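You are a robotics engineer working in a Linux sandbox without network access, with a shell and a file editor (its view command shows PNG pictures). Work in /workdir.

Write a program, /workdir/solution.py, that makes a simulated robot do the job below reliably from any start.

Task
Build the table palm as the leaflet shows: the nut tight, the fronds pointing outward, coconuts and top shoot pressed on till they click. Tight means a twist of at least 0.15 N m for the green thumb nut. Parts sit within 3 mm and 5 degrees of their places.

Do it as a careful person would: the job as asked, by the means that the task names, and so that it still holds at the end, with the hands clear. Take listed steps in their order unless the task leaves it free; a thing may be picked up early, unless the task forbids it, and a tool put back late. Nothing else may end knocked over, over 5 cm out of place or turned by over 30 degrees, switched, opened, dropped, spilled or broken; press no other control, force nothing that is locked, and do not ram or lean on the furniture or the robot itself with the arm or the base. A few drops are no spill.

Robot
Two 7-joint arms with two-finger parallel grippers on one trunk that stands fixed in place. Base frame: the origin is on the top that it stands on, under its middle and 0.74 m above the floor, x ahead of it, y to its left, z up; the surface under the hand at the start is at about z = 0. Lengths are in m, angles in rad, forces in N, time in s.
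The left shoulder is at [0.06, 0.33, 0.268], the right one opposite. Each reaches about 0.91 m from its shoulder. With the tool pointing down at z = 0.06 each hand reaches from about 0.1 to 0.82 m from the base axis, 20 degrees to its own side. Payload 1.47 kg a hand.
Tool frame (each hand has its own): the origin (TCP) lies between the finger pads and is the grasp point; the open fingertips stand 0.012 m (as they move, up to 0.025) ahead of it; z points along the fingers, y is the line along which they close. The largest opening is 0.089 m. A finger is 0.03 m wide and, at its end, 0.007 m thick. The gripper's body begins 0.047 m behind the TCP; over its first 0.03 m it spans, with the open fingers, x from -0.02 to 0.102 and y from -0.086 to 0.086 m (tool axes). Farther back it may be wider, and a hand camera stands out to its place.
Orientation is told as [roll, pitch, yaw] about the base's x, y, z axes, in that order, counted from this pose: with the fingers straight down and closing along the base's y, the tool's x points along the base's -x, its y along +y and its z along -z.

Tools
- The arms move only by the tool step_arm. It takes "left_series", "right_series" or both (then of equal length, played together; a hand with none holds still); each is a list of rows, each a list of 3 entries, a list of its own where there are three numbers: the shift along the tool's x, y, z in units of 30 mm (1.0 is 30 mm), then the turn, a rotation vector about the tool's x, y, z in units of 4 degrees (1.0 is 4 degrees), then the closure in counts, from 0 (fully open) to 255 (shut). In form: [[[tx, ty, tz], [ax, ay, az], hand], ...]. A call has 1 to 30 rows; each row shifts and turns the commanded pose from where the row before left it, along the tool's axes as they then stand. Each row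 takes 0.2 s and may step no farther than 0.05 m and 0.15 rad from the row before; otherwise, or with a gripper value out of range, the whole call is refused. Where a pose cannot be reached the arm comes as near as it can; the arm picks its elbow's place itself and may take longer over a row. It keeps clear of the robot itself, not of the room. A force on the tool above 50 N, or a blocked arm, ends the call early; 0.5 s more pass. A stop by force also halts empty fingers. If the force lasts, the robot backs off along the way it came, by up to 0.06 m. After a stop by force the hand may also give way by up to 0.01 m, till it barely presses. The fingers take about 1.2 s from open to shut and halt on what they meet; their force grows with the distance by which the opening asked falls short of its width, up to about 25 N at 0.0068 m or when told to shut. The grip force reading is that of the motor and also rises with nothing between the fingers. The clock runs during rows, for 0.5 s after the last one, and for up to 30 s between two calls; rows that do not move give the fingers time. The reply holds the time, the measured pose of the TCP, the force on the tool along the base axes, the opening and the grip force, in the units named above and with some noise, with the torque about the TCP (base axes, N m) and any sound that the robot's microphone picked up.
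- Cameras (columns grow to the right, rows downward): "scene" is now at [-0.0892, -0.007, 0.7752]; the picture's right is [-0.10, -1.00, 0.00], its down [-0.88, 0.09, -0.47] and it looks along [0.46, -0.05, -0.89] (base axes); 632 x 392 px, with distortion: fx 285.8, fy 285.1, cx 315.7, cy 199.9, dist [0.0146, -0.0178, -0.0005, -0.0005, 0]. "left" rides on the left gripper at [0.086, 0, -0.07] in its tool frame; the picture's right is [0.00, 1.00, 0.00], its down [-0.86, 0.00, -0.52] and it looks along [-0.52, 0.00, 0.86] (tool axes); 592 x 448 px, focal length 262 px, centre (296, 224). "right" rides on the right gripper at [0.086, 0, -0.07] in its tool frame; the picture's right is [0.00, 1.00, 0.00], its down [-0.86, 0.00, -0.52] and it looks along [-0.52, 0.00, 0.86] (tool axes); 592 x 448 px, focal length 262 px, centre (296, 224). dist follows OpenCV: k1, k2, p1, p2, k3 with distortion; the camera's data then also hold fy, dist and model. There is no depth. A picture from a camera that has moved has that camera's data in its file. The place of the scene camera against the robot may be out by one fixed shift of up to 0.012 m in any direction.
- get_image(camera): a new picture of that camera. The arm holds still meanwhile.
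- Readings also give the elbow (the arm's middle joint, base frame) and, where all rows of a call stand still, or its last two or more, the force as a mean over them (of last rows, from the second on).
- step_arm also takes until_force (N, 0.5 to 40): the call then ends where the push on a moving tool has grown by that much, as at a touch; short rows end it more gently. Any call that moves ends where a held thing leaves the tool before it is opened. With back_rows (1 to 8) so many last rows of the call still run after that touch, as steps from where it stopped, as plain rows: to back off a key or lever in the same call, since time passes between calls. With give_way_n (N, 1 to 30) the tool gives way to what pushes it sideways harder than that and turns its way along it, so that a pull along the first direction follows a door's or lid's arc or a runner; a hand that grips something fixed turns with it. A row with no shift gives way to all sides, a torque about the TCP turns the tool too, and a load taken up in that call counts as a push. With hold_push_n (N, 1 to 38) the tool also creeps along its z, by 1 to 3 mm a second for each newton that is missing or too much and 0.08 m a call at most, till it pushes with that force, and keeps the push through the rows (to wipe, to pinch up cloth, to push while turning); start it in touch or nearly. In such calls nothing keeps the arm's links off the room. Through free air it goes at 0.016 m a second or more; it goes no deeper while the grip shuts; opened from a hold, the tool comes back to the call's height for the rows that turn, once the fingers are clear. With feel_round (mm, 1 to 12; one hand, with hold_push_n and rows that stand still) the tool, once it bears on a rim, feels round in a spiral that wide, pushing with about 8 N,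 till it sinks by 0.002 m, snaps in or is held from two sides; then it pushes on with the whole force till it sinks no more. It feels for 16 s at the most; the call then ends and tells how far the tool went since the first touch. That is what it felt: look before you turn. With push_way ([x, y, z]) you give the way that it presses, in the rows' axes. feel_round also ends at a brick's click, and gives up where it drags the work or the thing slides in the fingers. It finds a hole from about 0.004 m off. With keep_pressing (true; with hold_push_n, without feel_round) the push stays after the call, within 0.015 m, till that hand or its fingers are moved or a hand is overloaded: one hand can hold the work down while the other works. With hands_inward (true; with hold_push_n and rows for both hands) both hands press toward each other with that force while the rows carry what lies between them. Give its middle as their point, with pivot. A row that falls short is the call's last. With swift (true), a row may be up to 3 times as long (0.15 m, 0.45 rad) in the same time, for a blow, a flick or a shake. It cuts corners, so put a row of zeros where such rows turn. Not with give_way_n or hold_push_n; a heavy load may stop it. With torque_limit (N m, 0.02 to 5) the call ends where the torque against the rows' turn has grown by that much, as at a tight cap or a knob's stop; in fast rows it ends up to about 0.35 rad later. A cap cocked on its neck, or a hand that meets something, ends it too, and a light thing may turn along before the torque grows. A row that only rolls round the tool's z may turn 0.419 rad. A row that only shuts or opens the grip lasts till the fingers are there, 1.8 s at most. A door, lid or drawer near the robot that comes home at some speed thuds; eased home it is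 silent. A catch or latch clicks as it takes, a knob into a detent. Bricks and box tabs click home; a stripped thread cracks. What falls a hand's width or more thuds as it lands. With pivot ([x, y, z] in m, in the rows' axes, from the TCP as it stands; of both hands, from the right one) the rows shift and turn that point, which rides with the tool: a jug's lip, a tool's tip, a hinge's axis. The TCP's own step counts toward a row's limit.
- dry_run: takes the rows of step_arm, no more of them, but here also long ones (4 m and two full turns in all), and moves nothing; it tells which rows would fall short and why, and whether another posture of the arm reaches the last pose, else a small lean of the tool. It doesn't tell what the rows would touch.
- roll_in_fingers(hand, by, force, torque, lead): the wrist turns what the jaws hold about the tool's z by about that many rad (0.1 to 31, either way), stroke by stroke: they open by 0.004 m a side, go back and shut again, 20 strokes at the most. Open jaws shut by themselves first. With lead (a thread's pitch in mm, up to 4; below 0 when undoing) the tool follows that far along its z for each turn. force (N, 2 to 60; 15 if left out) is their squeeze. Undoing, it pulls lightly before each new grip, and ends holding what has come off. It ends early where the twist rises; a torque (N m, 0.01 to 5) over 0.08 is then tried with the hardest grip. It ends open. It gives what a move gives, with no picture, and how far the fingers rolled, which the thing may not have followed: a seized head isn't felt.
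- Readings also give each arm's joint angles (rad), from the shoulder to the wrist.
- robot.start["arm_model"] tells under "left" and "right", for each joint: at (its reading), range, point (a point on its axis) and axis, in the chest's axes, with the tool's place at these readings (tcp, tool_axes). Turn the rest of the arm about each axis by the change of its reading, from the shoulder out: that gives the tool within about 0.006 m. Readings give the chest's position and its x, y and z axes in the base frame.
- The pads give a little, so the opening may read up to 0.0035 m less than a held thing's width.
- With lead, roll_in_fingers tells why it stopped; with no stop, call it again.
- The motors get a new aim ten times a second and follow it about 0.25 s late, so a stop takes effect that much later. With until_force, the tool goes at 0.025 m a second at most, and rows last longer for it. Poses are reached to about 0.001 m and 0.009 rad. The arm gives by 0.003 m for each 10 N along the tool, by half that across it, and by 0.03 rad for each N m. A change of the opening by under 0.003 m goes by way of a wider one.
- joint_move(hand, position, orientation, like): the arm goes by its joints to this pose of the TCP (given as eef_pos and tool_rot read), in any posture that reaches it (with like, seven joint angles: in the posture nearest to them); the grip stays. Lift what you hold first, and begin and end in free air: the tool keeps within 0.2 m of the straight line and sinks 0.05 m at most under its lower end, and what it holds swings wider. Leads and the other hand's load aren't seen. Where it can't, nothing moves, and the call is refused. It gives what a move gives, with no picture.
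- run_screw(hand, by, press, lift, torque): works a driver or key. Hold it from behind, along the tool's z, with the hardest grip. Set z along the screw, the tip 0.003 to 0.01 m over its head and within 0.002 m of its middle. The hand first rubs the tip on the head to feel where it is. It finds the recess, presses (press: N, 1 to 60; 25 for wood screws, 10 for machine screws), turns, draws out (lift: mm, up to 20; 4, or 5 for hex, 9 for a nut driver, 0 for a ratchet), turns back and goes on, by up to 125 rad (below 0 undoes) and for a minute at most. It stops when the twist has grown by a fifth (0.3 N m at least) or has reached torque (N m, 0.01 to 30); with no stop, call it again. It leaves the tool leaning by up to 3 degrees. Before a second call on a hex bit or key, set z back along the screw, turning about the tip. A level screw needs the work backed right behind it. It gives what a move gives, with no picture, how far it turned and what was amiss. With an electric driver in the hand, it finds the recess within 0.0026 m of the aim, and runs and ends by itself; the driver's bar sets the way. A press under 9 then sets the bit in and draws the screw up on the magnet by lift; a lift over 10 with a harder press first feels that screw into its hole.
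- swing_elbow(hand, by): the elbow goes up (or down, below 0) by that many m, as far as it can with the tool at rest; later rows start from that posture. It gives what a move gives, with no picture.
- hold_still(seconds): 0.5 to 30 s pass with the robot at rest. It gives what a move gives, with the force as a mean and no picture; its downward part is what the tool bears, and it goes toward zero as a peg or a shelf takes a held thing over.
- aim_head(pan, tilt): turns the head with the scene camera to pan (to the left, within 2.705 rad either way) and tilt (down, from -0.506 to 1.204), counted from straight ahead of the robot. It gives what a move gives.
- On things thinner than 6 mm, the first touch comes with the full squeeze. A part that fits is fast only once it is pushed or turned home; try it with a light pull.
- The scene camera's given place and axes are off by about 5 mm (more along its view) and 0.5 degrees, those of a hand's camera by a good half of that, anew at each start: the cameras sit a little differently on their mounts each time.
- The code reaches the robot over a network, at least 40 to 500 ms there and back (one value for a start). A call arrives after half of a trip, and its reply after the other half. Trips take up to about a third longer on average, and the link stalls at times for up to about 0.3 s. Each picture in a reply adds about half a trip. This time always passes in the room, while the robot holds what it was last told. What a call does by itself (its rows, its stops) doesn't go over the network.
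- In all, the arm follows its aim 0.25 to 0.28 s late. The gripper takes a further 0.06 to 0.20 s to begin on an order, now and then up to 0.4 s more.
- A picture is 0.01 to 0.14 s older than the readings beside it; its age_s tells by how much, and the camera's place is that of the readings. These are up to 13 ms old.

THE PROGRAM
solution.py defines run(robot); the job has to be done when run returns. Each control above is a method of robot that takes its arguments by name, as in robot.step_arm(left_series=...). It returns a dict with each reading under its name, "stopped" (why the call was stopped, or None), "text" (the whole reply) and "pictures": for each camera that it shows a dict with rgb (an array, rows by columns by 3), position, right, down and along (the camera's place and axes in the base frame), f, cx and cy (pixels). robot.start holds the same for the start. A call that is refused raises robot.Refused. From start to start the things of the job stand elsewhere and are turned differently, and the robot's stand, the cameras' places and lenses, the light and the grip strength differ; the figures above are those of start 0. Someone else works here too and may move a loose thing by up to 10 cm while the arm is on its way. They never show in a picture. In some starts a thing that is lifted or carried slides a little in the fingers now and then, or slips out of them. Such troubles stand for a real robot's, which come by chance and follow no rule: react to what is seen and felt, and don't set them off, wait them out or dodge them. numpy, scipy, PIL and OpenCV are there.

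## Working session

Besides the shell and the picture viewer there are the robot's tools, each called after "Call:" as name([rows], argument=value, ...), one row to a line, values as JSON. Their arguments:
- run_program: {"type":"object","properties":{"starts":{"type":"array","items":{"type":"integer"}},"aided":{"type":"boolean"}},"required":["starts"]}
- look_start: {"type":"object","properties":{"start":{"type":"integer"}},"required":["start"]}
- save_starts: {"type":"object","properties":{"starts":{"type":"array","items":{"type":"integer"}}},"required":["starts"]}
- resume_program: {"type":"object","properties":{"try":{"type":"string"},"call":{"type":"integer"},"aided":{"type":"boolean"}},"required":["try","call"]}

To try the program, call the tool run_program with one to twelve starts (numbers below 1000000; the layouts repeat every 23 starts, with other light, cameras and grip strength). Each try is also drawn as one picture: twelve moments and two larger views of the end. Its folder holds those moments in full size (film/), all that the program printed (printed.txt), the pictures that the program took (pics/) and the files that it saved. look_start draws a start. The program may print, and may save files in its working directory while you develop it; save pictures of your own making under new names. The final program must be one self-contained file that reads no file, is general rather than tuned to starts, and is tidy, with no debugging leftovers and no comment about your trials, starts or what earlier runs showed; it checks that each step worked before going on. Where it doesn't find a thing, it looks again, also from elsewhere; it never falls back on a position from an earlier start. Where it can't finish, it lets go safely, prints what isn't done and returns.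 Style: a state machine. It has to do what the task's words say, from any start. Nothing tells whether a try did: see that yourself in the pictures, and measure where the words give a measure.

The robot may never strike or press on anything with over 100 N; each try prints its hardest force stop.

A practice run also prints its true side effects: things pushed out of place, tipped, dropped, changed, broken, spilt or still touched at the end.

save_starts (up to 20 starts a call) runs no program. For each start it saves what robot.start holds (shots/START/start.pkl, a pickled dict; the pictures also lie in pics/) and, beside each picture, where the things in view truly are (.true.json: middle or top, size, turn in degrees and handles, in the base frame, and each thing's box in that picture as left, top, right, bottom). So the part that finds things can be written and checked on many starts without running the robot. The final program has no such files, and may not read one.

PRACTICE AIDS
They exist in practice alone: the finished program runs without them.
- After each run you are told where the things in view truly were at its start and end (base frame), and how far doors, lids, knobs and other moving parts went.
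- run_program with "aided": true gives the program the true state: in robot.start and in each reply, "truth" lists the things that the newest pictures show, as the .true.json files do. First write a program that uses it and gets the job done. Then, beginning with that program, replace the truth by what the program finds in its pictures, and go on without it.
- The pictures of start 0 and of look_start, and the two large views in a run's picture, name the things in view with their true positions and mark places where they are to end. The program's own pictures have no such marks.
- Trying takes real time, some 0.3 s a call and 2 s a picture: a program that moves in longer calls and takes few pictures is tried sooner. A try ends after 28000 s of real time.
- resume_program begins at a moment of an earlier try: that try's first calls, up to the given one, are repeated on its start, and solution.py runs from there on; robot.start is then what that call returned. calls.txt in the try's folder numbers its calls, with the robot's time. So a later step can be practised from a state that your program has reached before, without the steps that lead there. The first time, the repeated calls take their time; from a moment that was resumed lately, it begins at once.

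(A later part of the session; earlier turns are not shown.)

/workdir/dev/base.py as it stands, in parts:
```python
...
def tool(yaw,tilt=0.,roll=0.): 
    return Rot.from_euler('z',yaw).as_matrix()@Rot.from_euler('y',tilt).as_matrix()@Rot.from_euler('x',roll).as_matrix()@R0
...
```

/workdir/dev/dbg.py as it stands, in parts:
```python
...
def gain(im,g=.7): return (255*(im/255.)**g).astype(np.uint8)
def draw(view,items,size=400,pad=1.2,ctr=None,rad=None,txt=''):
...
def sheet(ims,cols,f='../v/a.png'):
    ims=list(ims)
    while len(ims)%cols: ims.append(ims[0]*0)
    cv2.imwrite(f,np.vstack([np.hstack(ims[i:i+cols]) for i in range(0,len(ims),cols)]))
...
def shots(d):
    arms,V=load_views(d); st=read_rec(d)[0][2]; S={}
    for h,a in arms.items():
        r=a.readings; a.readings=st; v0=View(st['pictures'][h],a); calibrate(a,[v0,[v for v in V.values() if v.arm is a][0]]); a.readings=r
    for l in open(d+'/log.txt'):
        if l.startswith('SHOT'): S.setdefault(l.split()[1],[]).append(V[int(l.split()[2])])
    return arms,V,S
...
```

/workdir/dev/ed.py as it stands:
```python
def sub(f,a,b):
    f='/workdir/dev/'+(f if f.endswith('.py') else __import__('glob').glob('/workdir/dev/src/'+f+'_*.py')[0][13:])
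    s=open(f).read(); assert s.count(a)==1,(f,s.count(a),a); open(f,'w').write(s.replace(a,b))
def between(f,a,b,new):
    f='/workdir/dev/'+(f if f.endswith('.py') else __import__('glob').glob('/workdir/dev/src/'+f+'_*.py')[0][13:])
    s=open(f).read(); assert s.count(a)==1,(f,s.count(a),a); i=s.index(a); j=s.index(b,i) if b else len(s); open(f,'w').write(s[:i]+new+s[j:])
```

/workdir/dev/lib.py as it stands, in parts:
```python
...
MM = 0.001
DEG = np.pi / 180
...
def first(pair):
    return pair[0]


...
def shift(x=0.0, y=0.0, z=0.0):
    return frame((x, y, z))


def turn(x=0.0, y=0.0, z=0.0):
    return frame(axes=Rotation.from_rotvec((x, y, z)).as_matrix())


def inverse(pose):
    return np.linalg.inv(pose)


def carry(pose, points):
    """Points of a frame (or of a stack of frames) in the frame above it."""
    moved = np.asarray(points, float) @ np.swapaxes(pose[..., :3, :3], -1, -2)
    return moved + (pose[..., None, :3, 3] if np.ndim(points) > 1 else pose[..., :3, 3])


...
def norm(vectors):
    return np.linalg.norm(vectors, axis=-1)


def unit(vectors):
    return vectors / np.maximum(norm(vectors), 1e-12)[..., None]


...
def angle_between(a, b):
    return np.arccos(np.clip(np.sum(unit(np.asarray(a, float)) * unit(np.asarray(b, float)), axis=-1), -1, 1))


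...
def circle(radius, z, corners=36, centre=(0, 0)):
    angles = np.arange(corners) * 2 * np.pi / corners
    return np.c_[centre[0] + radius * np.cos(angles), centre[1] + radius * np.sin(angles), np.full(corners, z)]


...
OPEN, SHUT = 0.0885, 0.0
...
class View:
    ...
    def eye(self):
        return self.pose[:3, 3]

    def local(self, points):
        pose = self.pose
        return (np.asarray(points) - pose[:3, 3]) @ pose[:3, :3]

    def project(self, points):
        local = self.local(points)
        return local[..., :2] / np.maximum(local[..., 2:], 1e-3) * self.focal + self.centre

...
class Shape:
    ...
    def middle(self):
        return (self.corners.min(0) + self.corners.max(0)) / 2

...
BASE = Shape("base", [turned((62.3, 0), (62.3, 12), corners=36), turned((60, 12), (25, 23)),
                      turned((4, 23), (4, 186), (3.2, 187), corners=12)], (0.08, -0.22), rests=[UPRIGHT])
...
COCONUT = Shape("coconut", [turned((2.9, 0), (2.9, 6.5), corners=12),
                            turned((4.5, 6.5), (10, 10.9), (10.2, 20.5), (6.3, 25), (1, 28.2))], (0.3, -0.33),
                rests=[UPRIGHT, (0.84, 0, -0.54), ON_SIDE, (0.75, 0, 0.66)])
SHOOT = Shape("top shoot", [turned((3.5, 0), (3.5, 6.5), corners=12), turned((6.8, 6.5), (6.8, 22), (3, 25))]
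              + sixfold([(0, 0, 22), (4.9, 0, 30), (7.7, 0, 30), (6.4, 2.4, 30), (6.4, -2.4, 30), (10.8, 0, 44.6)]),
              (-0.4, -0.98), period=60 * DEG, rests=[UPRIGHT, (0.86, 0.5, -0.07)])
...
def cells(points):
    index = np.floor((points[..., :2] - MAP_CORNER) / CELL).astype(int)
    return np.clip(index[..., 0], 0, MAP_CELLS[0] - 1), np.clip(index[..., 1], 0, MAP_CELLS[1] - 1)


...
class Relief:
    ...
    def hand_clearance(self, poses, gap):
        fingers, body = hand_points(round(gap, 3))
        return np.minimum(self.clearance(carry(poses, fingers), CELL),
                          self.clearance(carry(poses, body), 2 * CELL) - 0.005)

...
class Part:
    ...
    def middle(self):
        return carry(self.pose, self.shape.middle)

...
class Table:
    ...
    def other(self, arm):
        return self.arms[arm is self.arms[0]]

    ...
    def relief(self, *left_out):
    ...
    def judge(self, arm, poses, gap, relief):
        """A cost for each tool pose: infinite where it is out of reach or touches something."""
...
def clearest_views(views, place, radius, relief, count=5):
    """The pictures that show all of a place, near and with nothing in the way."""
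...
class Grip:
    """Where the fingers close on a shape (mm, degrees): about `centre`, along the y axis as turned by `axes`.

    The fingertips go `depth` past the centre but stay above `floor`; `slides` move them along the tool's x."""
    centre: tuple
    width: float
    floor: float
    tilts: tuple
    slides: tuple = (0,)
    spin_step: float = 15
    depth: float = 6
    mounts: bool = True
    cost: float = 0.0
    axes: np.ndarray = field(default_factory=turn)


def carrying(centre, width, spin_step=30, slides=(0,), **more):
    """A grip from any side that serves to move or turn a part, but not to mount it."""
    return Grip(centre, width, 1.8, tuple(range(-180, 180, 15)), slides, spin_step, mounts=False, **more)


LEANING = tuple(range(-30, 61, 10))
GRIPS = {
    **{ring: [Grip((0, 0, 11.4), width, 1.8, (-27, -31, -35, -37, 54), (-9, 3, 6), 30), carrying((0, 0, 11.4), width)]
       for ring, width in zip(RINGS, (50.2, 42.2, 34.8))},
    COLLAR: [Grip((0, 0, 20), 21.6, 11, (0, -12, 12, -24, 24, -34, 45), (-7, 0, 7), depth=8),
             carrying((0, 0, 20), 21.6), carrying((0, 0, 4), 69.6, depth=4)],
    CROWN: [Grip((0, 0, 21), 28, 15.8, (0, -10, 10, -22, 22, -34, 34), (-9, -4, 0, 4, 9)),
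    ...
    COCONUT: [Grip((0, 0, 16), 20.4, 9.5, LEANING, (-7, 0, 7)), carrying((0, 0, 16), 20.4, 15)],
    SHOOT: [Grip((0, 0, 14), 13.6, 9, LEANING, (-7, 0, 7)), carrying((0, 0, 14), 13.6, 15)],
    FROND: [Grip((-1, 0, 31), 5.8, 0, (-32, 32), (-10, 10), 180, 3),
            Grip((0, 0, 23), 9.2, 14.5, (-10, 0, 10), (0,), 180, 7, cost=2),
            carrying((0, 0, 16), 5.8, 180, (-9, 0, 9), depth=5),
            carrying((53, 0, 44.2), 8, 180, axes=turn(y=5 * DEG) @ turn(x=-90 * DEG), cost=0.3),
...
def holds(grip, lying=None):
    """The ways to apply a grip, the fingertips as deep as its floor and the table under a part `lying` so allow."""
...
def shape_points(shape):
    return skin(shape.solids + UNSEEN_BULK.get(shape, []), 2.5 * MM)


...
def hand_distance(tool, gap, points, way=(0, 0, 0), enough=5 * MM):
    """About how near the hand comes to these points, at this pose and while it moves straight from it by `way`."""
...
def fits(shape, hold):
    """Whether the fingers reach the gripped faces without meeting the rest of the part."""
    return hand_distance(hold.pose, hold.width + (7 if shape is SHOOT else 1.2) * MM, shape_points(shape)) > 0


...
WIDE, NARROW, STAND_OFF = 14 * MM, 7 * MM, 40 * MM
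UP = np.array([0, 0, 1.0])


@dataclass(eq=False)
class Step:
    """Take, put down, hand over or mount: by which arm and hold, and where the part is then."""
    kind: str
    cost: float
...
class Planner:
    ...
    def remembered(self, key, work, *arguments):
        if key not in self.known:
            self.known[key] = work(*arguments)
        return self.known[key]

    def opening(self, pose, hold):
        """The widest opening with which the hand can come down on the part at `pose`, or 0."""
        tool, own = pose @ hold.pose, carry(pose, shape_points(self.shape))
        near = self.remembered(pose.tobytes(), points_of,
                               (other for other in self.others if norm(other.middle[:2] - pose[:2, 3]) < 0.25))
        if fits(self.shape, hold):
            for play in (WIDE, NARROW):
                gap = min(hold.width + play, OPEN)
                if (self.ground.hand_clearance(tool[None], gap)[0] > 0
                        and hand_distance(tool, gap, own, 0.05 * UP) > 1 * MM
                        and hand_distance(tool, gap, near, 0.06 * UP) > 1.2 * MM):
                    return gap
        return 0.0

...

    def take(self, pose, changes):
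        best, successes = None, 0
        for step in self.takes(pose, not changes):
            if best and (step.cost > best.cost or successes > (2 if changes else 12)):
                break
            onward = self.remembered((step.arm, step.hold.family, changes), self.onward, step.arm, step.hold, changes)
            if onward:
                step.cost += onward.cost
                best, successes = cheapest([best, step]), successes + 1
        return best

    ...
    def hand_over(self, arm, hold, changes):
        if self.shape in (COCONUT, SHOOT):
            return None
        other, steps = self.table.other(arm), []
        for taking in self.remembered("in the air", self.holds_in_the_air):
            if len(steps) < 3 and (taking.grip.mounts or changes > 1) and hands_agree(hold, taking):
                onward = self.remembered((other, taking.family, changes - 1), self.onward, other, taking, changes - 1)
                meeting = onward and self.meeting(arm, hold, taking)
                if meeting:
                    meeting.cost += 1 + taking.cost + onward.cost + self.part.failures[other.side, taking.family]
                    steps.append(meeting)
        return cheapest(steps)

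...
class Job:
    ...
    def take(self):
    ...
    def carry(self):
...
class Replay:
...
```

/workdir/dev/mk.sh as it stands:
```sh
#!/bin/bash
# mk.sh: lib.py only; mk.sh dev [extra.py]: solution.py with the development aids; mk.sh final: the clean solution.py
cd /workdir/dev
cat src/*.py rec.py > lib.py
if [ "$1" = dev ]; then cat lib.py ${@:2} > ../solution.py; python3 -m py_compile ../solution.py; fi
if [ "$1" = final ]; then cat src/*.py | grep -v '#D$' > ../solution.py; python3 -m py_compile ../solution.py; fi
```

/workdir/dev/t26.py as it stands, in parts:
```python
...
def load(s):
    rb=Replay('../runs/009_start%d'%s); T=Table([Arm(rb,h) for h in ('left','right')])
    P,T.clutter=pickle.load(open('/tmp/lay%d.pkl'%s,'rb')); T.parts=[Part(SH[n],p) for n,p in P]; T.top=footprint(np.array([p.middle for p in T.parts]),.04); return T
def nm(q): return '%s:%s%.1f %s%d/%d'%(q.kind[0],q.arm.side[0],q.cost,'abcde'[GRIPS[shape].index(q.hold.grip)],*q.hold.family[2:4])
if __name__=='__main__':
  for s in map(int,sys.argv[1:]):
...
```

Call:
run_program(starts=[84,85,86,87,88,89,90])

```text
start 84: the program ran to its end; ended at 82 s after 60 calls; force stops 0; side effects: none; picture: runs/019_start84/film.png
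truly, at the start (base frame, m): large trunk ring middle [0.199, 0.343, 0.008], turned -1.0 degrees; large trunk ring middle [0.395, 0.265, 0.008], turned -67.0 degrees; medium trunk ring middle [0.437, 0.558, 0.008], turned -20.0 degrees; medium trunk ring middle [0.275, 0.31, 0.008], turned 1.0 degrees; small trunk ring middle [0.259, 0.616, 0.008], turned 67.0 degrees; small trunk ring middle [0.294, 0.096, 0.008], turned 17.0 degrees; coconut collar middle [0.297, 0.188, 0.015], turned 142.0 degrees; palm crown middle [0.16, 0.099, 0.013], turned 177.0 degrees; palm frond middle [0.263, 0.724, 0.024], turned -118.0 degrees; palm frond middle [0.137, 0.778, 0.016], turned 137.0 degrees; palm frond middle [0.119, 0.486, 0.016], turned -63.0 degrees; palm frond middle [0.073, 0.623, 0.016], turned -91.0 degrees; palm frond middle [0.606, 0.77, 0.016], turned -1.0 degrees; palm frond middle [0.46, 0.733, 0.029], turned 90.0 degrees; small coconut middle [0.193, 0.243, 0.014], turned 69.0 degrees; small coconut middle [0.329, 0.589, 0.014], turned -173.0 degrees
truly, at the end (base frame, m): large trunk ring middle [0.395, 0.265, 0.008], turned -67.0 degrees; medium trunk ring middle [0.437, 0.558, 0.008], turned -20.0 degrees; medium trunk ring middle [0.275, 0.31, 0.008], turned 1.0 degrees; small trunk ring middle [0.294, 0.096, 0.008], turned 17.0 degrees; coconut collar middle [0.297, 0.188, 0.015], turned 142.0 degrees; palm crown middle [0.16, 0.099, 0.013], turned 177.0 degrees; palm frond middle [0.137, 0.778, 0.016], turned 137.0 degrees; palm frond middle [0.073, 0.623, 0.016], turned -91.0 degrees; palm frond middle [0.606, 0.77, 0.016], turned -1.0 degrees; palm frond middle [0.46, 0.733, 0.029], turned 90.0 degrees; small coconut middle [0.193, 0.243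, 0.014], turned 69.0 degrees; small coconut middle [0.329, 0.589, 0.014], turned -173.0 degrees; small coconut middle [0.555, 0.187, 0.014], turned -179.0 degrees; top shoot middle [0.323, 0.325, 0.022], turned -90.0 degrees; white treat box right lid wing middle [0.219, -0.668, 0.002], turned to 0.0 degrees (shut 90.0, open 0.0); frond holder middle [0.335, 0.685, 0.009], turned 0.0 degrees
truly, parts that move: white treat box left lid wing turns from 90 (shut) to 0 (open) degrees: 0 at the start, 0 to 0 on the way, 0 at the end; white treat box lid turns from 90 (shut) to 0 (open) degrees: 0 at the start, 0 to 0 on the way, 0 at the end; white treat box left back ear turns from 90 (shut) to 0 (open) degrees: 0 at the start, 0 to 0 on the way, 0 at the end; white treat box lid flap turns from 90 (shut) to 0 (open) degrees: 0 at the start, 0 to 0 on the way, 0 at the end; white treat box right lid wing turns from 90 (shut) to 0 (open) degrees: 0 at the start, 0 to 0 on the way, 0 at the end
lacking {} min 0.38 rss 508 cpu 36

start 85: the program ran to its end; ended at 67 s after 60 calls; force stops 0; side effects: none; picture: runs/019_start85/film.png
truly, at the start (base frame, m): large trunk ring middle [0.32, 0.143, 0.008], turned -14.0 degrees; large trunk ring middle [0.296, -0.126, 0.008], turned -1.0 degrees; medium trunk ring middle [0.217, 0.026, 0.008], turned 77.0 degrees; medium trunk ring middle [0.197, -0.081, 0.008], turned 81.0 degrees; small trunk ring middle [0.224, -0.146, 0.008], turned -47.0 degrees; small trunk ring middle [0.355, -0.094, 0.008], turned -98.0 degrees; coconut collar middle [0.342, -0.219, 0.015], turned -85.0 degrees; palm crown middle [0.236, -0.355, 0.013], turned 29.0 degrees; palm frond middle [0.116, 0.13, 0.016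], turned -113.0 degrees; palm frond middle [0.2, 0.127, 0.016], turned 96.0 degrees; palm frond middle [0.286, 0.294, 0.024], turned -88.0 degrees; palm frond middle [0.356, 0.292, 0.029], turned 92.0 degrees; palm frond middle [0.406, 0.294, 0.029], turned 92.0 degrees; palm frond middle [0.456, 0.295, 0.029], turned 92.0 degrees; small coconut middle [0.44, -0.394, 0.014], turned 133.0 degrees; small coconut middle [0.443, 0.029, 0.014], turned -4.0 degrees
truly, at the end (base frame, m): large trunk ring middle [0.32, 0.143, 0.008], turned -14.0 degrees; large trunk ring middle [0.296, -0.126, 0.008], turned -1.0 degrees; medium trunk ring middle [0.217, 0.026, 0.008], turned 77.0 degrees; medium trunk ring middle [0.197, -0.081, 0.008], turned 81.0 degrees; small trunk ring middle [0.224, -0.146, 0.008], turned -47.0 degrees; small trunk ring middle [0.355, -0.094, 0.008], turned -98.0 degrees; coconut collar middle [0.342, -0.219, 0.015], turned -85.0 degrees; palm crown middle [0.236, -0.355, 0.013], turned 29.0 degrees; palm frond middle [0.116, 0.13, 0.016], turned -113.0 degrees; palm frond middle [0.2, 0.127, 0.016], turned 96.0 degrees; palm frond middle [0.286, 0.294, 0.024], turned -88.0 degrees; palm frond middle [0.356, 0.292, 0.029], turned 92.0 degrees; palm frond middle [0.406, 0.294, 0.029], turned 92.0 degrees; palm frond middle [0.456, 0.295, 0.029], turned 92.0 degrees; small coconut middle [0.44, -0.394, 0.014], turned 133.0 degrees; small coconut middle [0.443, 0.029, 0.014], turned -4.0 degrees
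lacking {} min 0.32 rss 494 cpu 41

start 86: the program ran to its end; ended at 64 s after 60 calls; force stops 0; side effects: none; picture: runs/019_start86/film.png
truly, at the start (base frame, m): large trunk ring middle [0.142, -0.153, 0.008], turned 90.0 degrees; large trunk ring middle [0.413, -0.372, 0.008], turned -126.0 degrees; medium trunk ring middle [0.286, -0.243, 0.008], turned 135.0 degrees; medium trunk ring middle [0.219, -0.169, 0.008], turned -28.0 degrees; small trunk ring middle [0.25, -0.098, 0.008], turned -36.0 degrees; small trunk ring middle [0.311, -0.091, 0.008], turned 24.0 degrees; coconut collar middle [0.392, -0.035, 0.015], turned -8.0 degrees; palm crown middle [0.193, -0.272, 0.013], turned 93.0 degrees; palm frond middle [0.051, 0.186, 0.016], turned 161.0 degrees; palm frond middle [0.21, 0.283, 0.029], turned 90.0 degrees; palm frond middle [0.352, 0.145, 0.016], turned -46.0 degrees; palm frond middle [0.122, -0.019, 0.016], turned -177.0 degrees; palm frond middle [0.483, 0.273, 0.016], turned -161.0 degrees; palm frond middle [0.322, 0.403, 0.016], turned 177.0 degrees; small coconut middle [0.358, -0.171, 0.014], turned -129.0 degrees; small coconut middle [0.196, -0.101, 0.014], turned 8.0 degrees
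truly, at the end (base frame, m): large trunk ring middle [0.142, -0.153, 0.008], turned 90.0 degrees; large trunk ring middle [0.413, -0.372, 0.008], turned -126.0 degrees; medium trunk ring middle [0.286, -0.243, 0.008], turned 135.0 degrees; medium trunk ring middle [0.219, -0.169, 0.008], turned -28.0 degrees; small trunk ring middle [0.25, -0.098, 0.008], turned -36.0 degrees; small trunk ring middle [0.311, -0.091, 0.008], turned 24.0 degrees; coconut collar middle [0.392, -0.035, 0.015], turned -8.0 degrees; palm crown middle [0.193, -0.272, 0.013], turned 93.0 degrees; palm frond middle [0.051, 0.186, 0.016], turned 161.0 degrees; palm frond middle [0.21, 0.283, 0.029], turned 90.0 degrees; palm frond middle [0.352, 0.145, 0.016], turned -46.0 degrees; palm frond middle [0.122, -0.019, 0.016], turned -177.0 degrees; palm frond middle [0.483, 0.273, 0.016], turned -161.0 degrees; palm frond middle [0.322, 0.403, 0.016], turned 177.0 degrees; small coconut middle [0.358, -0.171, 0.014], turned -129.0 degrees; small coconut middle [0.196, -0.101, 0.014], turned 8.0 degrees
lacking {} min 0.32 rss 491 cpu 35

start 87: the program ran to its end; ended at 70 s after 60 calls; force stops 0; side effects: none; picture: runs/019_start87/film.png
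truly, at the start (base frame, m): large trunk ring middle [0.464, -0.435, 0.008], turned 163.0 degrees; large trunk ring middle [0.293, -0.16, 0.008], turned 104.0 degrees; medium trunk ring middle [0.154, -0.132, 0.008], turned -74.0 degrees; medium trunk ring middle [0.576, -0.345, 0.008], turned 134.0 degrees; small trunk ring middle [0.192, -0.015, 0.008], turned -78.0 degrees; small trunk ring middle [0.273, -0.231, 0.008], turned -164.0 degrees; coconut collar middle [0.362, -0.372, 0.015], turned -180.0 degrees; palm crown middle [0.181, -0.359, 0.013], turned -11.0 degrees; palm frond middle [0.105, 0.211, 0.016], turned -33.0 degrees; palm frond middle [0.112, 0.071, 0.016], turned 63.0 degrees; palm frond middle [0.26, 0.1, 0.016], turned 48.0 degrees; palm frond middle [0.261, 0.296, 0.016], turned -166.0 degrees; palm frond middle [0.414, 0.237, 0.029], turned 90.0 degrees; palm frond middle [0.464, 0.237, 0.029], turned 90.0 degrees; small coconut middle [0.463, -0.073, 0.014], turned -174.0 degrees; small coconut middle [0.087, -0.102, 0.014], turned 92.0 degrees
truly, at the end (base frame, m): large trunk ring middle [0.464, -0.435, 0.008], turned 163.0 degrees; large trunk ring middle [0.293, -0.16, 0.008], turned 104.0 degrees; medium trunk ring middle [0.154, -0.132, 0.008], turned -74.0 degrees; medium trunk ring middle [0.576, -0.345, 0.008], turned 134.0 degrees; small trunk ring middle [0.192, -0.015, 0.008], turned -78.0 degrees; small trunk ring middle [0.273, -0.231, 0.008], turned -164.0 degrees; coconut collar middle [0.362, -0.372, 0.015], turned -180.0 degrees; palm crown middle [0.181, -0.359, 0.013], turned -11.0 degrees; palm frond middle [0.105, 0.211, 0.016], turned -33.0 degrees; palm frond middle [0.112, 0.071, 0.016], turned 63.0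 degrees; palm frond middle [0.26, 0.1, 0.016], turned 48.0 degrees; palm frond middle [0.261, 0.296, 0.016], turned -166.0 degrees; palm frond middle [0.414, 0.237, 0.029], turned 90.0 degrees; palm frond middle [0.464, 0.237, 0.029], turned 90.0 degrees; small coconut middle [0.463, -0.073, 0.014], turned -174.0 degrees; small coconut middle [0.087, -0.102, 0.014], turned 92.0 degrees
lacking {} min 0.38 rss 494 cpu 33

start 88: the program ran to its end; ended at 72 s after 60 calls; force stops 0; side effects: none; picture: runs/019_start88/film.png
truly, at the start (base frame, m): large trunk ring middle [0.43, 0.397, 0.008], turned -32.0 degrees; large trunk ring middle [0.198, 0.138, 0.008], turned -47.0 degrees; medium trunk ring middle [0.29, 0.323, 0.008], turned -81.0 degrees; medium trunk ring middle [0.188, 0.345, 0.008], turned -5.0 degrees; small trunk ring middle [0.102, 0.543, 0.008], turned -135.0 degrees; small trunk ring middle [0.213, 0.222, 0.008], turned -51.0 degrees; coconut collar middle [0.377, 0.175, 0.015], turned -151.0 degrees; palm crown middle [0.089, 0.15, 0.013], turned -61.0 degrees; palm frond middle [0.273, 0.807, 0.016], turned -151.0 degrees; palm frond middle [0.024, 0.649, 0.016], turned -174.0 degrees; palm frond middle [0.437, 0.503, 0.016], turned 74.0 degrees; palm frond middle [0.383, 0.838, 0.016], turned -68.0 degrees; palm frond middle [0.552, 0.771, 0.016], turned -22.0 degrees; palm frond middle [0.328, 0.604, 0.016], turned -156.0 degrees; small coconut middle [0.453, 0.603, 0.014], turned -48.0 degrees; small coconut middle [0.414, 0.04, 0.014], turned -80.0 degrees
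truly, at the end (base frame, m): large trunk ring middle [0.43, 0.397, 0.008], turned -32.0 degrees; large trunk ring middle [0.198, 0.138, 0.008], turned -47.0 degrees; medium trunk ring middle [0.29, 0.323, 0.008], turned -81.0 degrees; small trunk ring middle [0.102, 0.543, 0.008], turned -135.0 degrees; small trunk ring middle [0.213, 0.222, 0.008], turned -51.0 degrees; coconut collar middle [0.377, 0.175, 0.015], turned -151.0 degrees; palm crown middle [0.089, 0.15, 0.013], turned -61.0 degrees; palm frond middle [0.273, 0.807, 0.016], turned -151.0 degrees; palm frond middle [0.024, 0.649, 0.016], turned -174.0 degrees; palm frond middle [0.437, 0.503, 0.016], turned 74.0 degrees; palm frond middle [0.552, 0.771, 0.016], turned -22.0 degrees; small coconut middle [0.453, 0.603, 0.014], turned -48.0 degrees; small coconut middle [0.414, 0.04, 0.014], turned -80.0 degrees; small coconut middle [0.526, 0.183, 0.014], turned -94.0 degrees; top shoot middle [0.174, 0.284, 0.022], turned -154.0 degrees; white treat box right lid wing middle [0.219, -0.668, 0.002], turned to 0.0 degrees (shut 90.0, open 0.0)
truly, parts that move: white treat box left lid wing turns from 90 (shut) to 0 (open) degrees: 0 at the start, 0 to 0 on the way, 0 at the end; white treat box left back ear turns from 90 (shut) to 0 (open) degrees: 0 at the start, 0 to 0 on the way, 0 at the end; white treat box right lid wing turns from 90 (shut) to 0 (open) degrees: 0 at the start, 0 to 0 on the way, 0 at the end
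lacking {} min 0.35 rss 508 cpu 39

start 89: the program ran to its end; ended at 76 s after 60 calls; force stops 0; side effects: none; picture: runs/019_start89/film.png
truly, at the start (base frame, m): large trunk ring middle [0.379, -0.468, 0.008], turned -109.0 degrees; large trunk ring middle [0.308, -0.351, 0.008], turned -128.0 degrees; medium trunk ring middle [0.096, -0.223, 0.008], turned 83.0 degrees; medium trunk ring middle [0.565, -0.329, 0.008], turned -59.0 degrees; small trunk ring middle [0.356, -0.22, 0.008], turned 104.0 degrees; small trunk ring middle [0.219, -0.153, 0.008], turned 98.0 degrees; coconut collar middle [0.5, -0.422, 0.015], turned 178.0 degrees; palm crown middle [0.176, -0.43, 0.013], turned 137.0 degrees; palm frond middle [0.158, 0.082, 0.016], turned -11.0 degrees; palm frond middle [0.192, -0.047, 0.016], turned -78.0 degrees; palm frond middle [0.28, 0.254, 0.029], turned 82.0 degrees; palm frond middle [0.329, 0.247, 0.029], turned 82.0 degrees; palm frond middle [0.526, 0.29, 0.016], turned -93.0 degrees; palm frond middle [0.403, 0.095, 0.016], turned 165.0 degrees; small coconut middle [0.282, -0.216, 0.014], turned 12.0 degrees; small coconut middle [0.123, -0.141, 0.014], turned -165.0 degrees
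truly, at the end (base frame, m): large trunk ring middle [0.379, -0.468, 0.008], turned -109.0 degrees; large trunk ring middle [0.308, -0.351, 0.008], turned -128.0 degrees; medium trunk ring middle [0.096, -0.223, 0.008], turned 83.0 degrees; medium trunk ring middle [0.565, -0.329, 0.008], turned -59.0 degrees; small trunk ring middle [0.356, -0.22, 0.008], turned 104.0 degrees; small trunk ring middle [0.219, -0.153, 0.008], turned 98.0 degrees; coconut collar middle [0.5, -0.422, 0.015], turned 178.0 degrees; palm crown middle [0.176, -0.43, 0.013], turned 137.0 degrees; palm frond middle [0.158, 0.082, 0.016], turned -11.0 degrees; palm frond middle [0.192, -0.047, 0.016], turned -78.0 degrees; palm frond middle [0.28, 0.254, 0.029], turned 82.0 degrees; palm frond middle [0.329, 0.247, 0.029], turned 82.0 degrees; palm frond middle [0.526, 0.29, 0.016], turned -93.0 degrees; palm frond middle [0.403, 0.095, 0.016], turned 165.0 degrees; small coconut middle [0.282, -0.216, 0.014], turned 12.0 degrees; small coconut middle [0.123, -0.141, 0.014], turned -165.0 degrees
lacking {} min 0.34 rss 498 cpu 37

start 90: the program ran to its end; ended at 72 s after 60 calls; force stops 0; side effects: none; picture: runs/019_start90/film.png
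truly, at the start (base frame, m): large trunk ring middle [0.522, -0.066, 0.008], turned -57.0 degrees; large trunk ring middle [0.092, 0.013, 0.008], turned 73.0 degrees; medium trunk ring middle [0.326, 0.089, 0.008], turned -171.0 degrees; medium trunk ring middle [0.168, 0.294, 0.008], turned -80.0 degrees; small trunk ring middle [0.203, 0.003, 0.008], turned 15.0 degrees; small trunk ring middle [0.152, 0.096, 0.008], turned 21.0 degrees; coconut collar middle [0.366, -0.173, 0.015], turned 32.0 degrees; palm crown middle [0.111, -0.141, 0.013], turned -163.0 degrees; palm frond middle [0.217, 0.439, 0.016], turned -90.0 degrees; palm frond middle [0.309, 0.352, 0.016], turned 36.0 degrees; palm frond middle [0.31, 0.483, 0.029], turned 90.0 degrees; palm frond middle [0.36, 0.483, 0.029], turned 90.0 degrees; palm frond middle [0.433, 0.577, 0.016], turned -91.0 degrees; small coconut middle [0.09, 0.148, 0.014], turned 44.0 degrees; small coconut middle [0.212, -0.107, 0.014], turned 61.0 degrees; small coconut middle [0.254, 0.008, 0.014], turned 12.0 degrees
truly, at the end (base frame, m): large trunk ring middle [0.522, -0.066, 0.008], turned -57.0 degrees; large trunk ring middle [0.092, 0.013, 0.008], turned 73.0 degrees; medium trunk ring middle [0.326, 0.089, 0.008], turned -171.0 degrees; medium trunk ring middle [0.168, 0.294, 0.008], turned -80.0 degrees; small trunk ring middle [0.203, 0.003, 0.008], turned 15.0 degrees; small trunk ring middle [0.152, 0.096, 0.008], turned 21.0 degrees; coconut collar middle [0.366, -0.173, 0.015], turned 32.0 degrees; palm crown middle [0.111, -0.141, 0.013], turned -163.0 degrees; palm frond middle [0.309, 0.352, 0.016], turned 36.0 degrees; palm frond middle [0.31, 0.483, 0.029], turned 90.0 degrees; palm frond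 middle [0.36, 0.483, 0.029], turned 90.0 degrees; palm frond middle [0.433, 0.577, 0.016], turned -91.0 degrees; small coconut middle [0.09, 0.148, 0.014], turned 44.0 degrees; small coconut middle [0.212, -0.107, 0.014], turned 61.0 degrees; small coconut middle [0.254, 0.008, 0.014], turned 12.0 degrees; top shoot middle [0.271, -0.078, 0.022], turned -47.0 degrees
lacking {} min 0.26 rss 496 cpu 37
```

```bash
grep Mem /tmp/mem.txt | awk '{print $3}' | tr '\n' ' '; sed -n 50,56p /tmp/mem.txt; cd /workdir/runs; for d in 018* 019*; do cp $d/lay.pkl /tmp/lay${d##*start}.pkl; done; mkdir -p /workdir/dev/lay; cp /tmp/lay*.pkl /workdir/dev/lay/; ls /workdir/dev/lay; du -sh /workdir/runs
```

```text
Mem:            3984        1305        2364          13         538        2679
USER       PID %CPU %MEM    VSZ   RSS TTY      STAT START   TIME COMMAND
Mem:            3984        1470        2191          13         546        2514
lay46.pkl
lay48.pkl
lay49.pkl
lay50.pkl
lay54.pkl
lay56.pkl
lay60.pkl
lay68.pkl
lay70.pkl
lay74.pkl
lay75.pkl
lay76.pkl
lay78.pkl
lay80.pkl
lay81.pkl
lay82.pkl
lay84.pkl
lay85.pkl
lay86.pkl
lay87.pkl
lay88.pkl
lay89.pkl
lay90.pkl
1.3G	/workdir/runs
```

```bash
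cd /workdir/dev; export OMP_NUM_THREADS=1 OPENBLAS_NUM_THREADS=1; python3 - <<'E'
from ed import *
sub('j','''    SHOOT: [Grip((0, 0, 14), 13.6, 9, LEANING, (-7, 0, 7)), carrying((0, 0, 14), 13.6, 15)],''',
'''    SHOOT: [Grip((0, 0, 30), 19, 9, LEANING, (-7, 0, 7), 60, 10), carrying((0, 0, 8), 13.6, 15, (-9, 0, 9)),
            carrying((0, 0, 34), 19, 60, (-9, 0, 9))],''')
sub('j','''hold.width + (7 if shape is SHOOT else 1.2) * MM''','''hold.width + 1.2 * MM''')
between('j','    def opening(self','    def take(self','''    def opening(self, lying, tool, hold):
        """The widest opening with which the hand can come down to `tool` on the part `lying` so, or 0."""
        own = carry(lying, shape_points(self.shape))
        near = self.remembered(lying.tobytes(), points_of,
                               (other for other in self.others if norm(other.middle[:2] - lying[:2, 3]) < 0.25))
        if fits(self.shape, hold):
            for play in (WIDE, NARROW):
                gap = min(hold.width + play, OPEN)
                if (self.ground.hand_clearance(tool[None], gap)[0] > 0
                        and hand_distance(tool, gap, own, 0.05 * way_up(tool)) > 1 * MM
                        and hand_distance(tool, gap, near, 0.06 * way_up(tool)) > 1.2 * MM):
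                    return gap
        return 0.0

    def takes(self, lying, mounting_only):
        """Yields the ways to take the part `lying` so: the best of each family and arm, best first."""
        options = []
        for grip in GRIPS[self.shape]:
            for roll in grip.rolls if grip.mounts or not mounting_only else ():
                centre = shift(*np.multiply(grip.centre, MM))
                pose = lying @ centre @ turn(x=roll * DEG) @ inverse(centre)
                applied = holds(grip, pose)
                for arm in self.table.arms if applied else ():
                    tools = pose @ np.array([hold.pose for hold in applied])
                    costs = self.table.judge(arm, tools, applied[0].width + NARROW, self.ground) + 0.1 * abs(roll)
                    options += [Step("take", cost + hold.cost + self.part.failures[arm.side, hold.family], arm, hold, pose)
                                for cost, hold in zip(costs, applied) if np.isfinite(cost)]
        served = set()
        for step in sorted(options, key=lambda option: option.cost):
            if (step.arm, step.hold.family) not in served:
                step.hold.opening = self.opening(lying, step.pose @ step.hold.pose, step.hold)
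                if step.hold.opening:
                    served.add((step.arm, step.hold.family))
                    step.cost += 0.8 * (step.hold.opening < step.hold.width + WIDE)
                    yield step

''')
sub('j','''UP = np.array([0, 0, 1.0])
''','''UP = np.array([0, 0, 1.0])


def way_up(tool):
    """The steepest way up on which the pads slide along what lies between them."""
    return unit(UP - tool[2, 1] * tool[:3, 1])
''')
sub('j','''    axes: np.ndarray = field(default_factory=turn)
''','''    axes: np.ndarray = field(default_factory=turn)
    rolls: tuple = (0,)
''')
sub('j','''    The fingertips go `depth` past the centre but stay above `floor`; `slides` move them along the tool's x."""''',
'''    The fingertips go `depth` past the centre but stay above `floor`; `slides` move them along the tool's x.
    As they close, the fingers may right the part by one of the `rolls`."""''')
sub('j','''carrying((0, 0, 16), 5.8, 180, (-9, 0, 9), depth=5),''','''carrying((0, 0, 16), 5.8, 180, (-9, 0, 9), depth=5, rolls=(0, -22, 22)),''')
sub('j','''        if self.shape in (COCONUT, SHOOT):
            return None
''','''        if self.shape is COCONUT:
            return None
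''')
sub('t26.py',"rb=Replay('../runs/009_start%d'%s)","rb=Replay(__import__('glob').glob('../runs/0[01][89]_start%d'%s)[0])")
sub('t26.py',"/tmp/lay%d","lay/lay%d")
E
./mk.sh; (timeout 570 python3 t26.py 46 49 56 60 68 48 54 50 70 74 75 76 > /tmp/p1.txt 2>&1 &  timeout 570 python3 t26.py 78 80 81 82 84 85 86 87 88 89 90 > /tmp/p2.txt 2>&1; wait); cat /tmp/p1.txt /tmp/p2.txt
```

```text
46 8s fr t:l1.2 a-32/10 | fr t:r1.3 a-32/10 | fr t:l2.3 a-32/10 | fr t:r2.7 b0/0 | fr t:r2.9 b0/0 | fr t:r5.5 c165/-9 h:l3.8 a32/-10 t156 1s
49 7s fr t:l1.2 a-32/10 | fr t:l1.6 a32/-10 | fr t:l1.9 a32/-10 | fr t:l2.8 a-32/10 | fr t:l3.1 b0/0 | FROND NONE [357. 617.] t67 0s
56 12s fr t:r1.3 a32/-10 | fr t:l1.3 a32/-10 | fr t:l1.3 a-32/10 | fr t:l3.0 b0/0 | fr t:l2.9 c-45/0 p:l2.2 c-45/0 t:l1.2 a-32/10 t11 1s | FROND NONE [838. 387.] t12 0s | to t:l2.3 b90/9 h:r1.4 a20/-7 t85 3s
60 8s fr t:l1.3 a-32/10 | fr t:r1.3 a-32/10 | fr t:l1.3 a-32/10 | fr t:l1.4 a-32/10 | fr t:l1.9 a-32/10 | fr t:l4.8 d0/0 h:r2.3 a-32/10 t67 1s
68 8s fr t:r1.2 a-32/10 | fr t:l1.3 a-32/10 | fr t:l1.3 a-32/10 | fr t:l1.5 a-32/10 | fr t:r4.2 b10/0 | fr t:l5.1 c165/0 h:r3.7 a-32/10 t156 1s
48 8s fr t:l1.2 a-32/10 | fr t:l1.4 a32/-10 | fr t:l1.6 a-32/10 | fr t:l1.7 a-32/10 | fr t:l2.0 a32/-10 | fr t:l6.6 c75/-9 p:l4.0 c75/-9 t:l1.4 a-32/10 t11 1s
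54 10s co t:l9.0 b135/0 p:l9.0 b135/0 t:r8.0 b-105/0 p:r6.3 b-105/0 t:l5.2 b75/0 p:l4.6 b75/0 t:r3.6 a-10/-7 t131 3s | cr t:r2.7 a-34/9 | fr t:r1.2 a-32/10 | fr t:r1.3 a-32/10 | fr t:r1.4 a-32/10 | fr t:l1.4 a-32/10 | fr t:r2.5 a-32/10 | fr t:r2.9 b0/0
50 8s fr t:l1.3 a-32/10 | fr t:l1.5 a-32/10 | fr t:l1.5 a32/-10 | fr t:l3.0 b0/0 | fr t:l4.5 b-10/0 | fr t:l3.2 a-32/10 p:l2.4 a-32/10 t:r1.4 a32/-10 t12 1s
70 8s fr t:l1.2 a-32/10 | fr t:r1.2 a-32/10 | fr t:r1.4 a-32/10 | fr t:r2.7 b0/0 | fr t:l3.3 b0/0 | fr t:l2.7 c0/-9 p:l2.2 c0/-9 t:l1.2 a-32/10 t11 1s
74 9s nu t:r1.2 b15/0 p:r1.2 b15/0 t:l0.0 a0/0 t0 1s | fr t:l1.2 a-32/10 | fr t:r1.3 a32/-10 | fr t:r2.9 b0/0 | fr t:r3.0 b0/0 | fr t:r3.1 b0/0 | FROND NONE [421. 187.] t11 1s
75 9s fr t:l1.3 a-32/10 | fr t:r1.4 a-32/10 | fr t:l1.4 a-32/10 | fr t:r2.1 a32/-10 | fr t:r3.0 b0/0 | fr t:r3.2 b0/0
76 7s fr t:r1.2 a-32/10 | fr t:l1.3 a-32/10 | fr t:l1.3 a-32/10 | fr t:r1.4 a-32/10 | fr t:l1.5 a-32/10 | fr t:l1.7 a-32/10
78 9s fr t:r1.2 a-32/10 | fr t:r1.2 a-32/10 | fr t:l1.3 a-32/10 | fr t:l1.3 a-32/10 | fr t:r1.7 a32/-10 | FROND NONE [ 318. -151.] t11 1s
80 9s fr t:l1.3 a-32/10 | fr t:r1.3 a32/-10 | fr t:l1.4 a-32/10 | fr t:l1.9 a-32/10 | fr t:l2.8 a-32/10 | fr t:l3.0 a-32/10 p:l2.3 a-32/10 t:r1.3 a-32/10 t12 1s
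81 8s fr t:r1.3 a-32/10 | fr t:r1.3 a-32/10 | fr t:l1.4 a-32/10 | fr t:l1.8 a-32/10 | fr t:r2.7 b0/0 | fr t:r3.0 b0/0
82 9s nu t:r2.3 b30/0 p:r2.1 b30/0 t:l0.9 a0/0 t0 1s | fr t:l1.2 a-32/10 | fr t:l1.3 a-32/10 | fr t:l2.0 a32/-10 | fr t:l3.1 b0/0 | fr t:l3.1 a-32/10 | fr t:l4.1 c-45/0 p:l2.4 c-45/0 t:r1.4 a32/-10 t15 1s
84 7s co t:l2.9 a-30/7 | fr t:l1.2 a-32/10 | fr t:l1.3 a-32/10 | fr t:l1.4 a-32/10 | fr t:l1.6 a32/-10 | fr t:l1.8 a-32/10 | fr t:l3.7 a32/-10
85 9s nu t:l1.2 b-30/0 p:l1.0 b-30/0 t:r0.0 a0/0 t0 1s | fr t:l1.2 a-32/10 | fr t:r1.2 a-32/10 | fr t:l1.3 a-32/10 | fr t:l1.4 a-32/10 | fr t:l2.4 a-32/10 | fr t:r3.1 b0/0
86 8s fr t:l1.2 a-32/10 | fr t:r1.3 a-32/10 | fr t:r1.3 a-32/10 | fr t:r2.7 b0/0 | fr t:l3.5 a-32/-10 p:l2.3 a-32/-10 t:l1.2 a-32/10 t11 1s | FROND NONE [124. -18.] t12 1s
87 11s COCONUT NONE [  -6. -300.] t131 0s | fr t:l1.3 a-32/10 | fr t:l1.3 a-32/10 | fr t:l1.4 a-32/10 | fr t:l1.4 a-32/10 | fr t:r3.6 b-10/0 | fr t:r4.0 e0/0 p:r2.4 e0/0 t:l1.4 a32/-10 t10 1s | to t:r1.5 c-45/0 p:r1.1 c-45/0 t:l0.1 a0/0 t0 4s
88 9s COCONUT NONE [524. 409.] t57 0s | nu t:r2.4 b30/0 p:r2.2 b30/0 t:l1.1 a0/0 t0 1s | fr t:l1.2 a-32/10 | fr t:l1.2 a-32/10 | fr t:l1.3 a-32/10 | fr t:l1.4 a-32/10 | fr t:l2.0 a32/-10 | fr t:l5.3 a-32/10 p:l4.7 a-32/10 t:l3.7 b-10/0 t11 1s
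89 10s fr t:r1.2 a-32/10 | fr t:l1.3 a-32/10 | fr t:r1.6 a32/-10 | fr t:r2.6 b0/0 | fr t:r3.0 b0/0 | fr t:r3.1 b0/0 | to t:l1.1 c-15/0 p:l1.0 c-15/0 t:l0.0 a0/0 t0 3s
90 8s LARGE RING NONE [93. 13.] t0 0s | NUT NONE [486.  57.] t89 0s | fr t:l1.2 a-32/10 | fr t:r1.3 a32/-10 | fr t:l1.9 a-32/10 | fr t:l3.3 b0/0 | fr t:l3.9 b-10/0 | fr t:l5.6 e-15/0 p:l3.9 e-15/0 t:r2.9 b0/0 t11 1s
```

```bash
cd /workdir/dev; export OMP_NUM_THREADS=1 OPENBLAS_NUM_THREADS=1; cat > t31.py <<'E'
from t26 import *
from dbg import *
import json,glob
ims=[]
for s in (46,48,49,50,54,56,60,68,70,74,75,76,78,80,81,82,84,85,86,87,88,89,90):
    T=load(s); tr={}
    for f in glob.glob('../shots/%d/pics/*.true.json'%(s%23)):
        for t in json.load(open(f))['things']: tr[tuple(t['centre'])]=t
    out=[]
    for c,t in tr.items():
        if not any(norm(p.middle[:2]-c[:2])<.008 and p.shape.name.split()[-1] in t['name'] for p in T.parts): out.append('MISSED %s %s'%(t['name'],c))
    V=None
    for p in T.parts:
        tl=angle_between(p.pose[:3,2],UP)/DEG
        if not any(norm(p.middle[:2]-c[:2])<.008 for c in tr) and p.shape is not BASE:
            if tl>13:
                out.append('%s %s t%d'%(p.shape.name,(p.middle[:2]*1000).round(),tl))
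                if V is None: arms,V,S=shots(glob.glob('../runs/0[01][89]_start%d'%s)[0])
                for v in clearest_views(list(V.values()),p.middle,p.shape.radius,T.relief(),2): ims.append(draw(v,[(p.shape,p.pose)],240,3,txt='%d %s'%(s,p.shape.name)))
    if out: print(s,out)
sheet(ims,6)
E
timeout 550 python3 t31.py
```

```text
56 ['top shoot [338.  66.] t85']
70 ['MISSED small coconut (0.626, -0.231, 0.014)']
82 ['frond [158. 423.] t15']
87 ['MISSED small coconut (0.087, -0.102, 0.014)', 'coconut [  -6. -300.] t131']
88 ['coconut [524. 409.] t57']
90 ['nut [486.  57.] t89']
```

View /workdir/v/a.png

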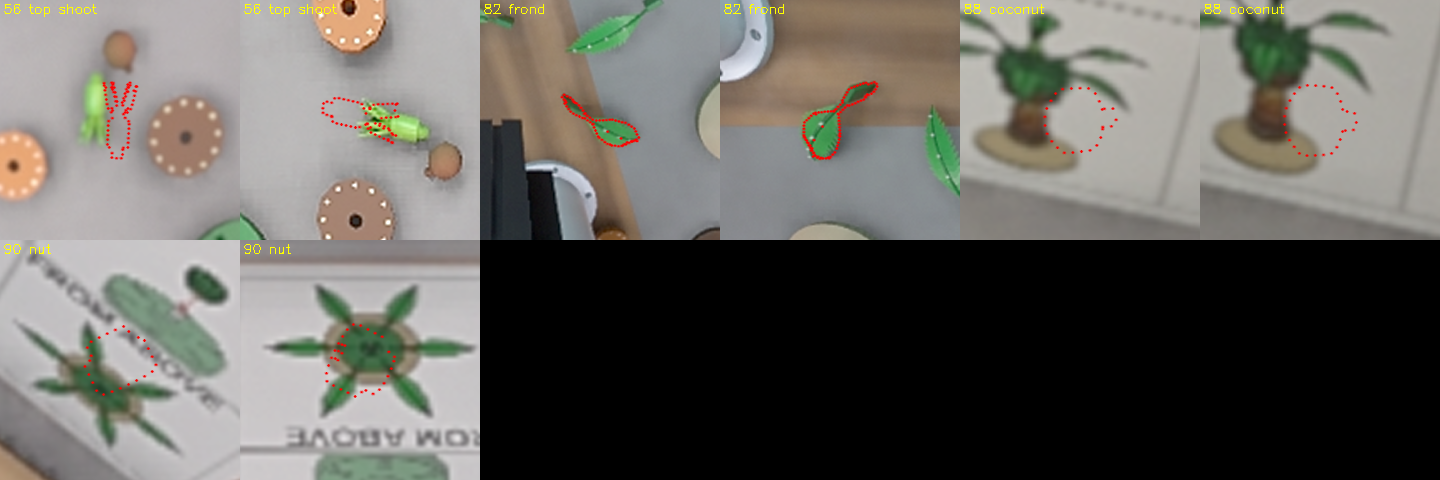

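```bash
cd /workdir/dev; export OMP_NUM_THREADS=1 OPENBLAS_NUM_THREADS=1; cat > t32.py <<'E'
from t26 import *
from dbg import *
import json,glob
def top(s,k=1.5):
    T=load(s); arms,V,S=shots(glob.glob('../runs/0[01][89]_start%d'%s)[0])
    x0,x1,y0,y1=-.15,.95,-.75,.95; W=int((y1-y0)*1000/k); H=int((x1-x0)*1000/k)
    X,Y=np.meshgrid(x1-np.arange(H)*k/1000,y1-np.arange(W)*k/1000,indexing='ij'); P=np.dstack([X,Y,X*0+.01]); best=np.full((H,W),9.); im=np.zeros((H,W,3),np.uint8)
    for v in V.values():
        if v.eye[2]<.3: continue
        u=v.project(P).astype(np.float32); ok=(cv2.remap(v.free,u,None,0)>0)&(v.local(P)[...,2]>.05); d=np.where(ok,norm(P[...,:2]-v.eye[:2]),9); m=d<best; best[m]=d[m]; im[m]=cv2.remap(v.rgb,u,None,1)[m]
    im=gain(im)[...,::-1].copy(); px=lambda p:(int((y1-p[1])*1000/k),int((x1-p[0])*1000/k))
    C=np.maximum(T.clutter,T.columns)[cells(P)]
    for lv,col in ((.008,(255,255,0)),(.07,(255,0,0))): m=np.uint8(C>lv); im[(m>0)&(cv2.erode(m,np.ones((3,3)))==0)]=col
    for p in T.parts: cv2.circle(im,px(p.middle),int(p.shape.radius*1000/k)+3,(0,0,255),1)
    cv2.putText(im,str(s),(5,20),0,.7,(0,255,255),2); return im
if __name__=='__main__': sheet([top(int(s),1.8) for s in sys.argv[1:]],2)
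E
timeout 550 python3 t32.py 70 87 88 90
```

```text
(no output)
```

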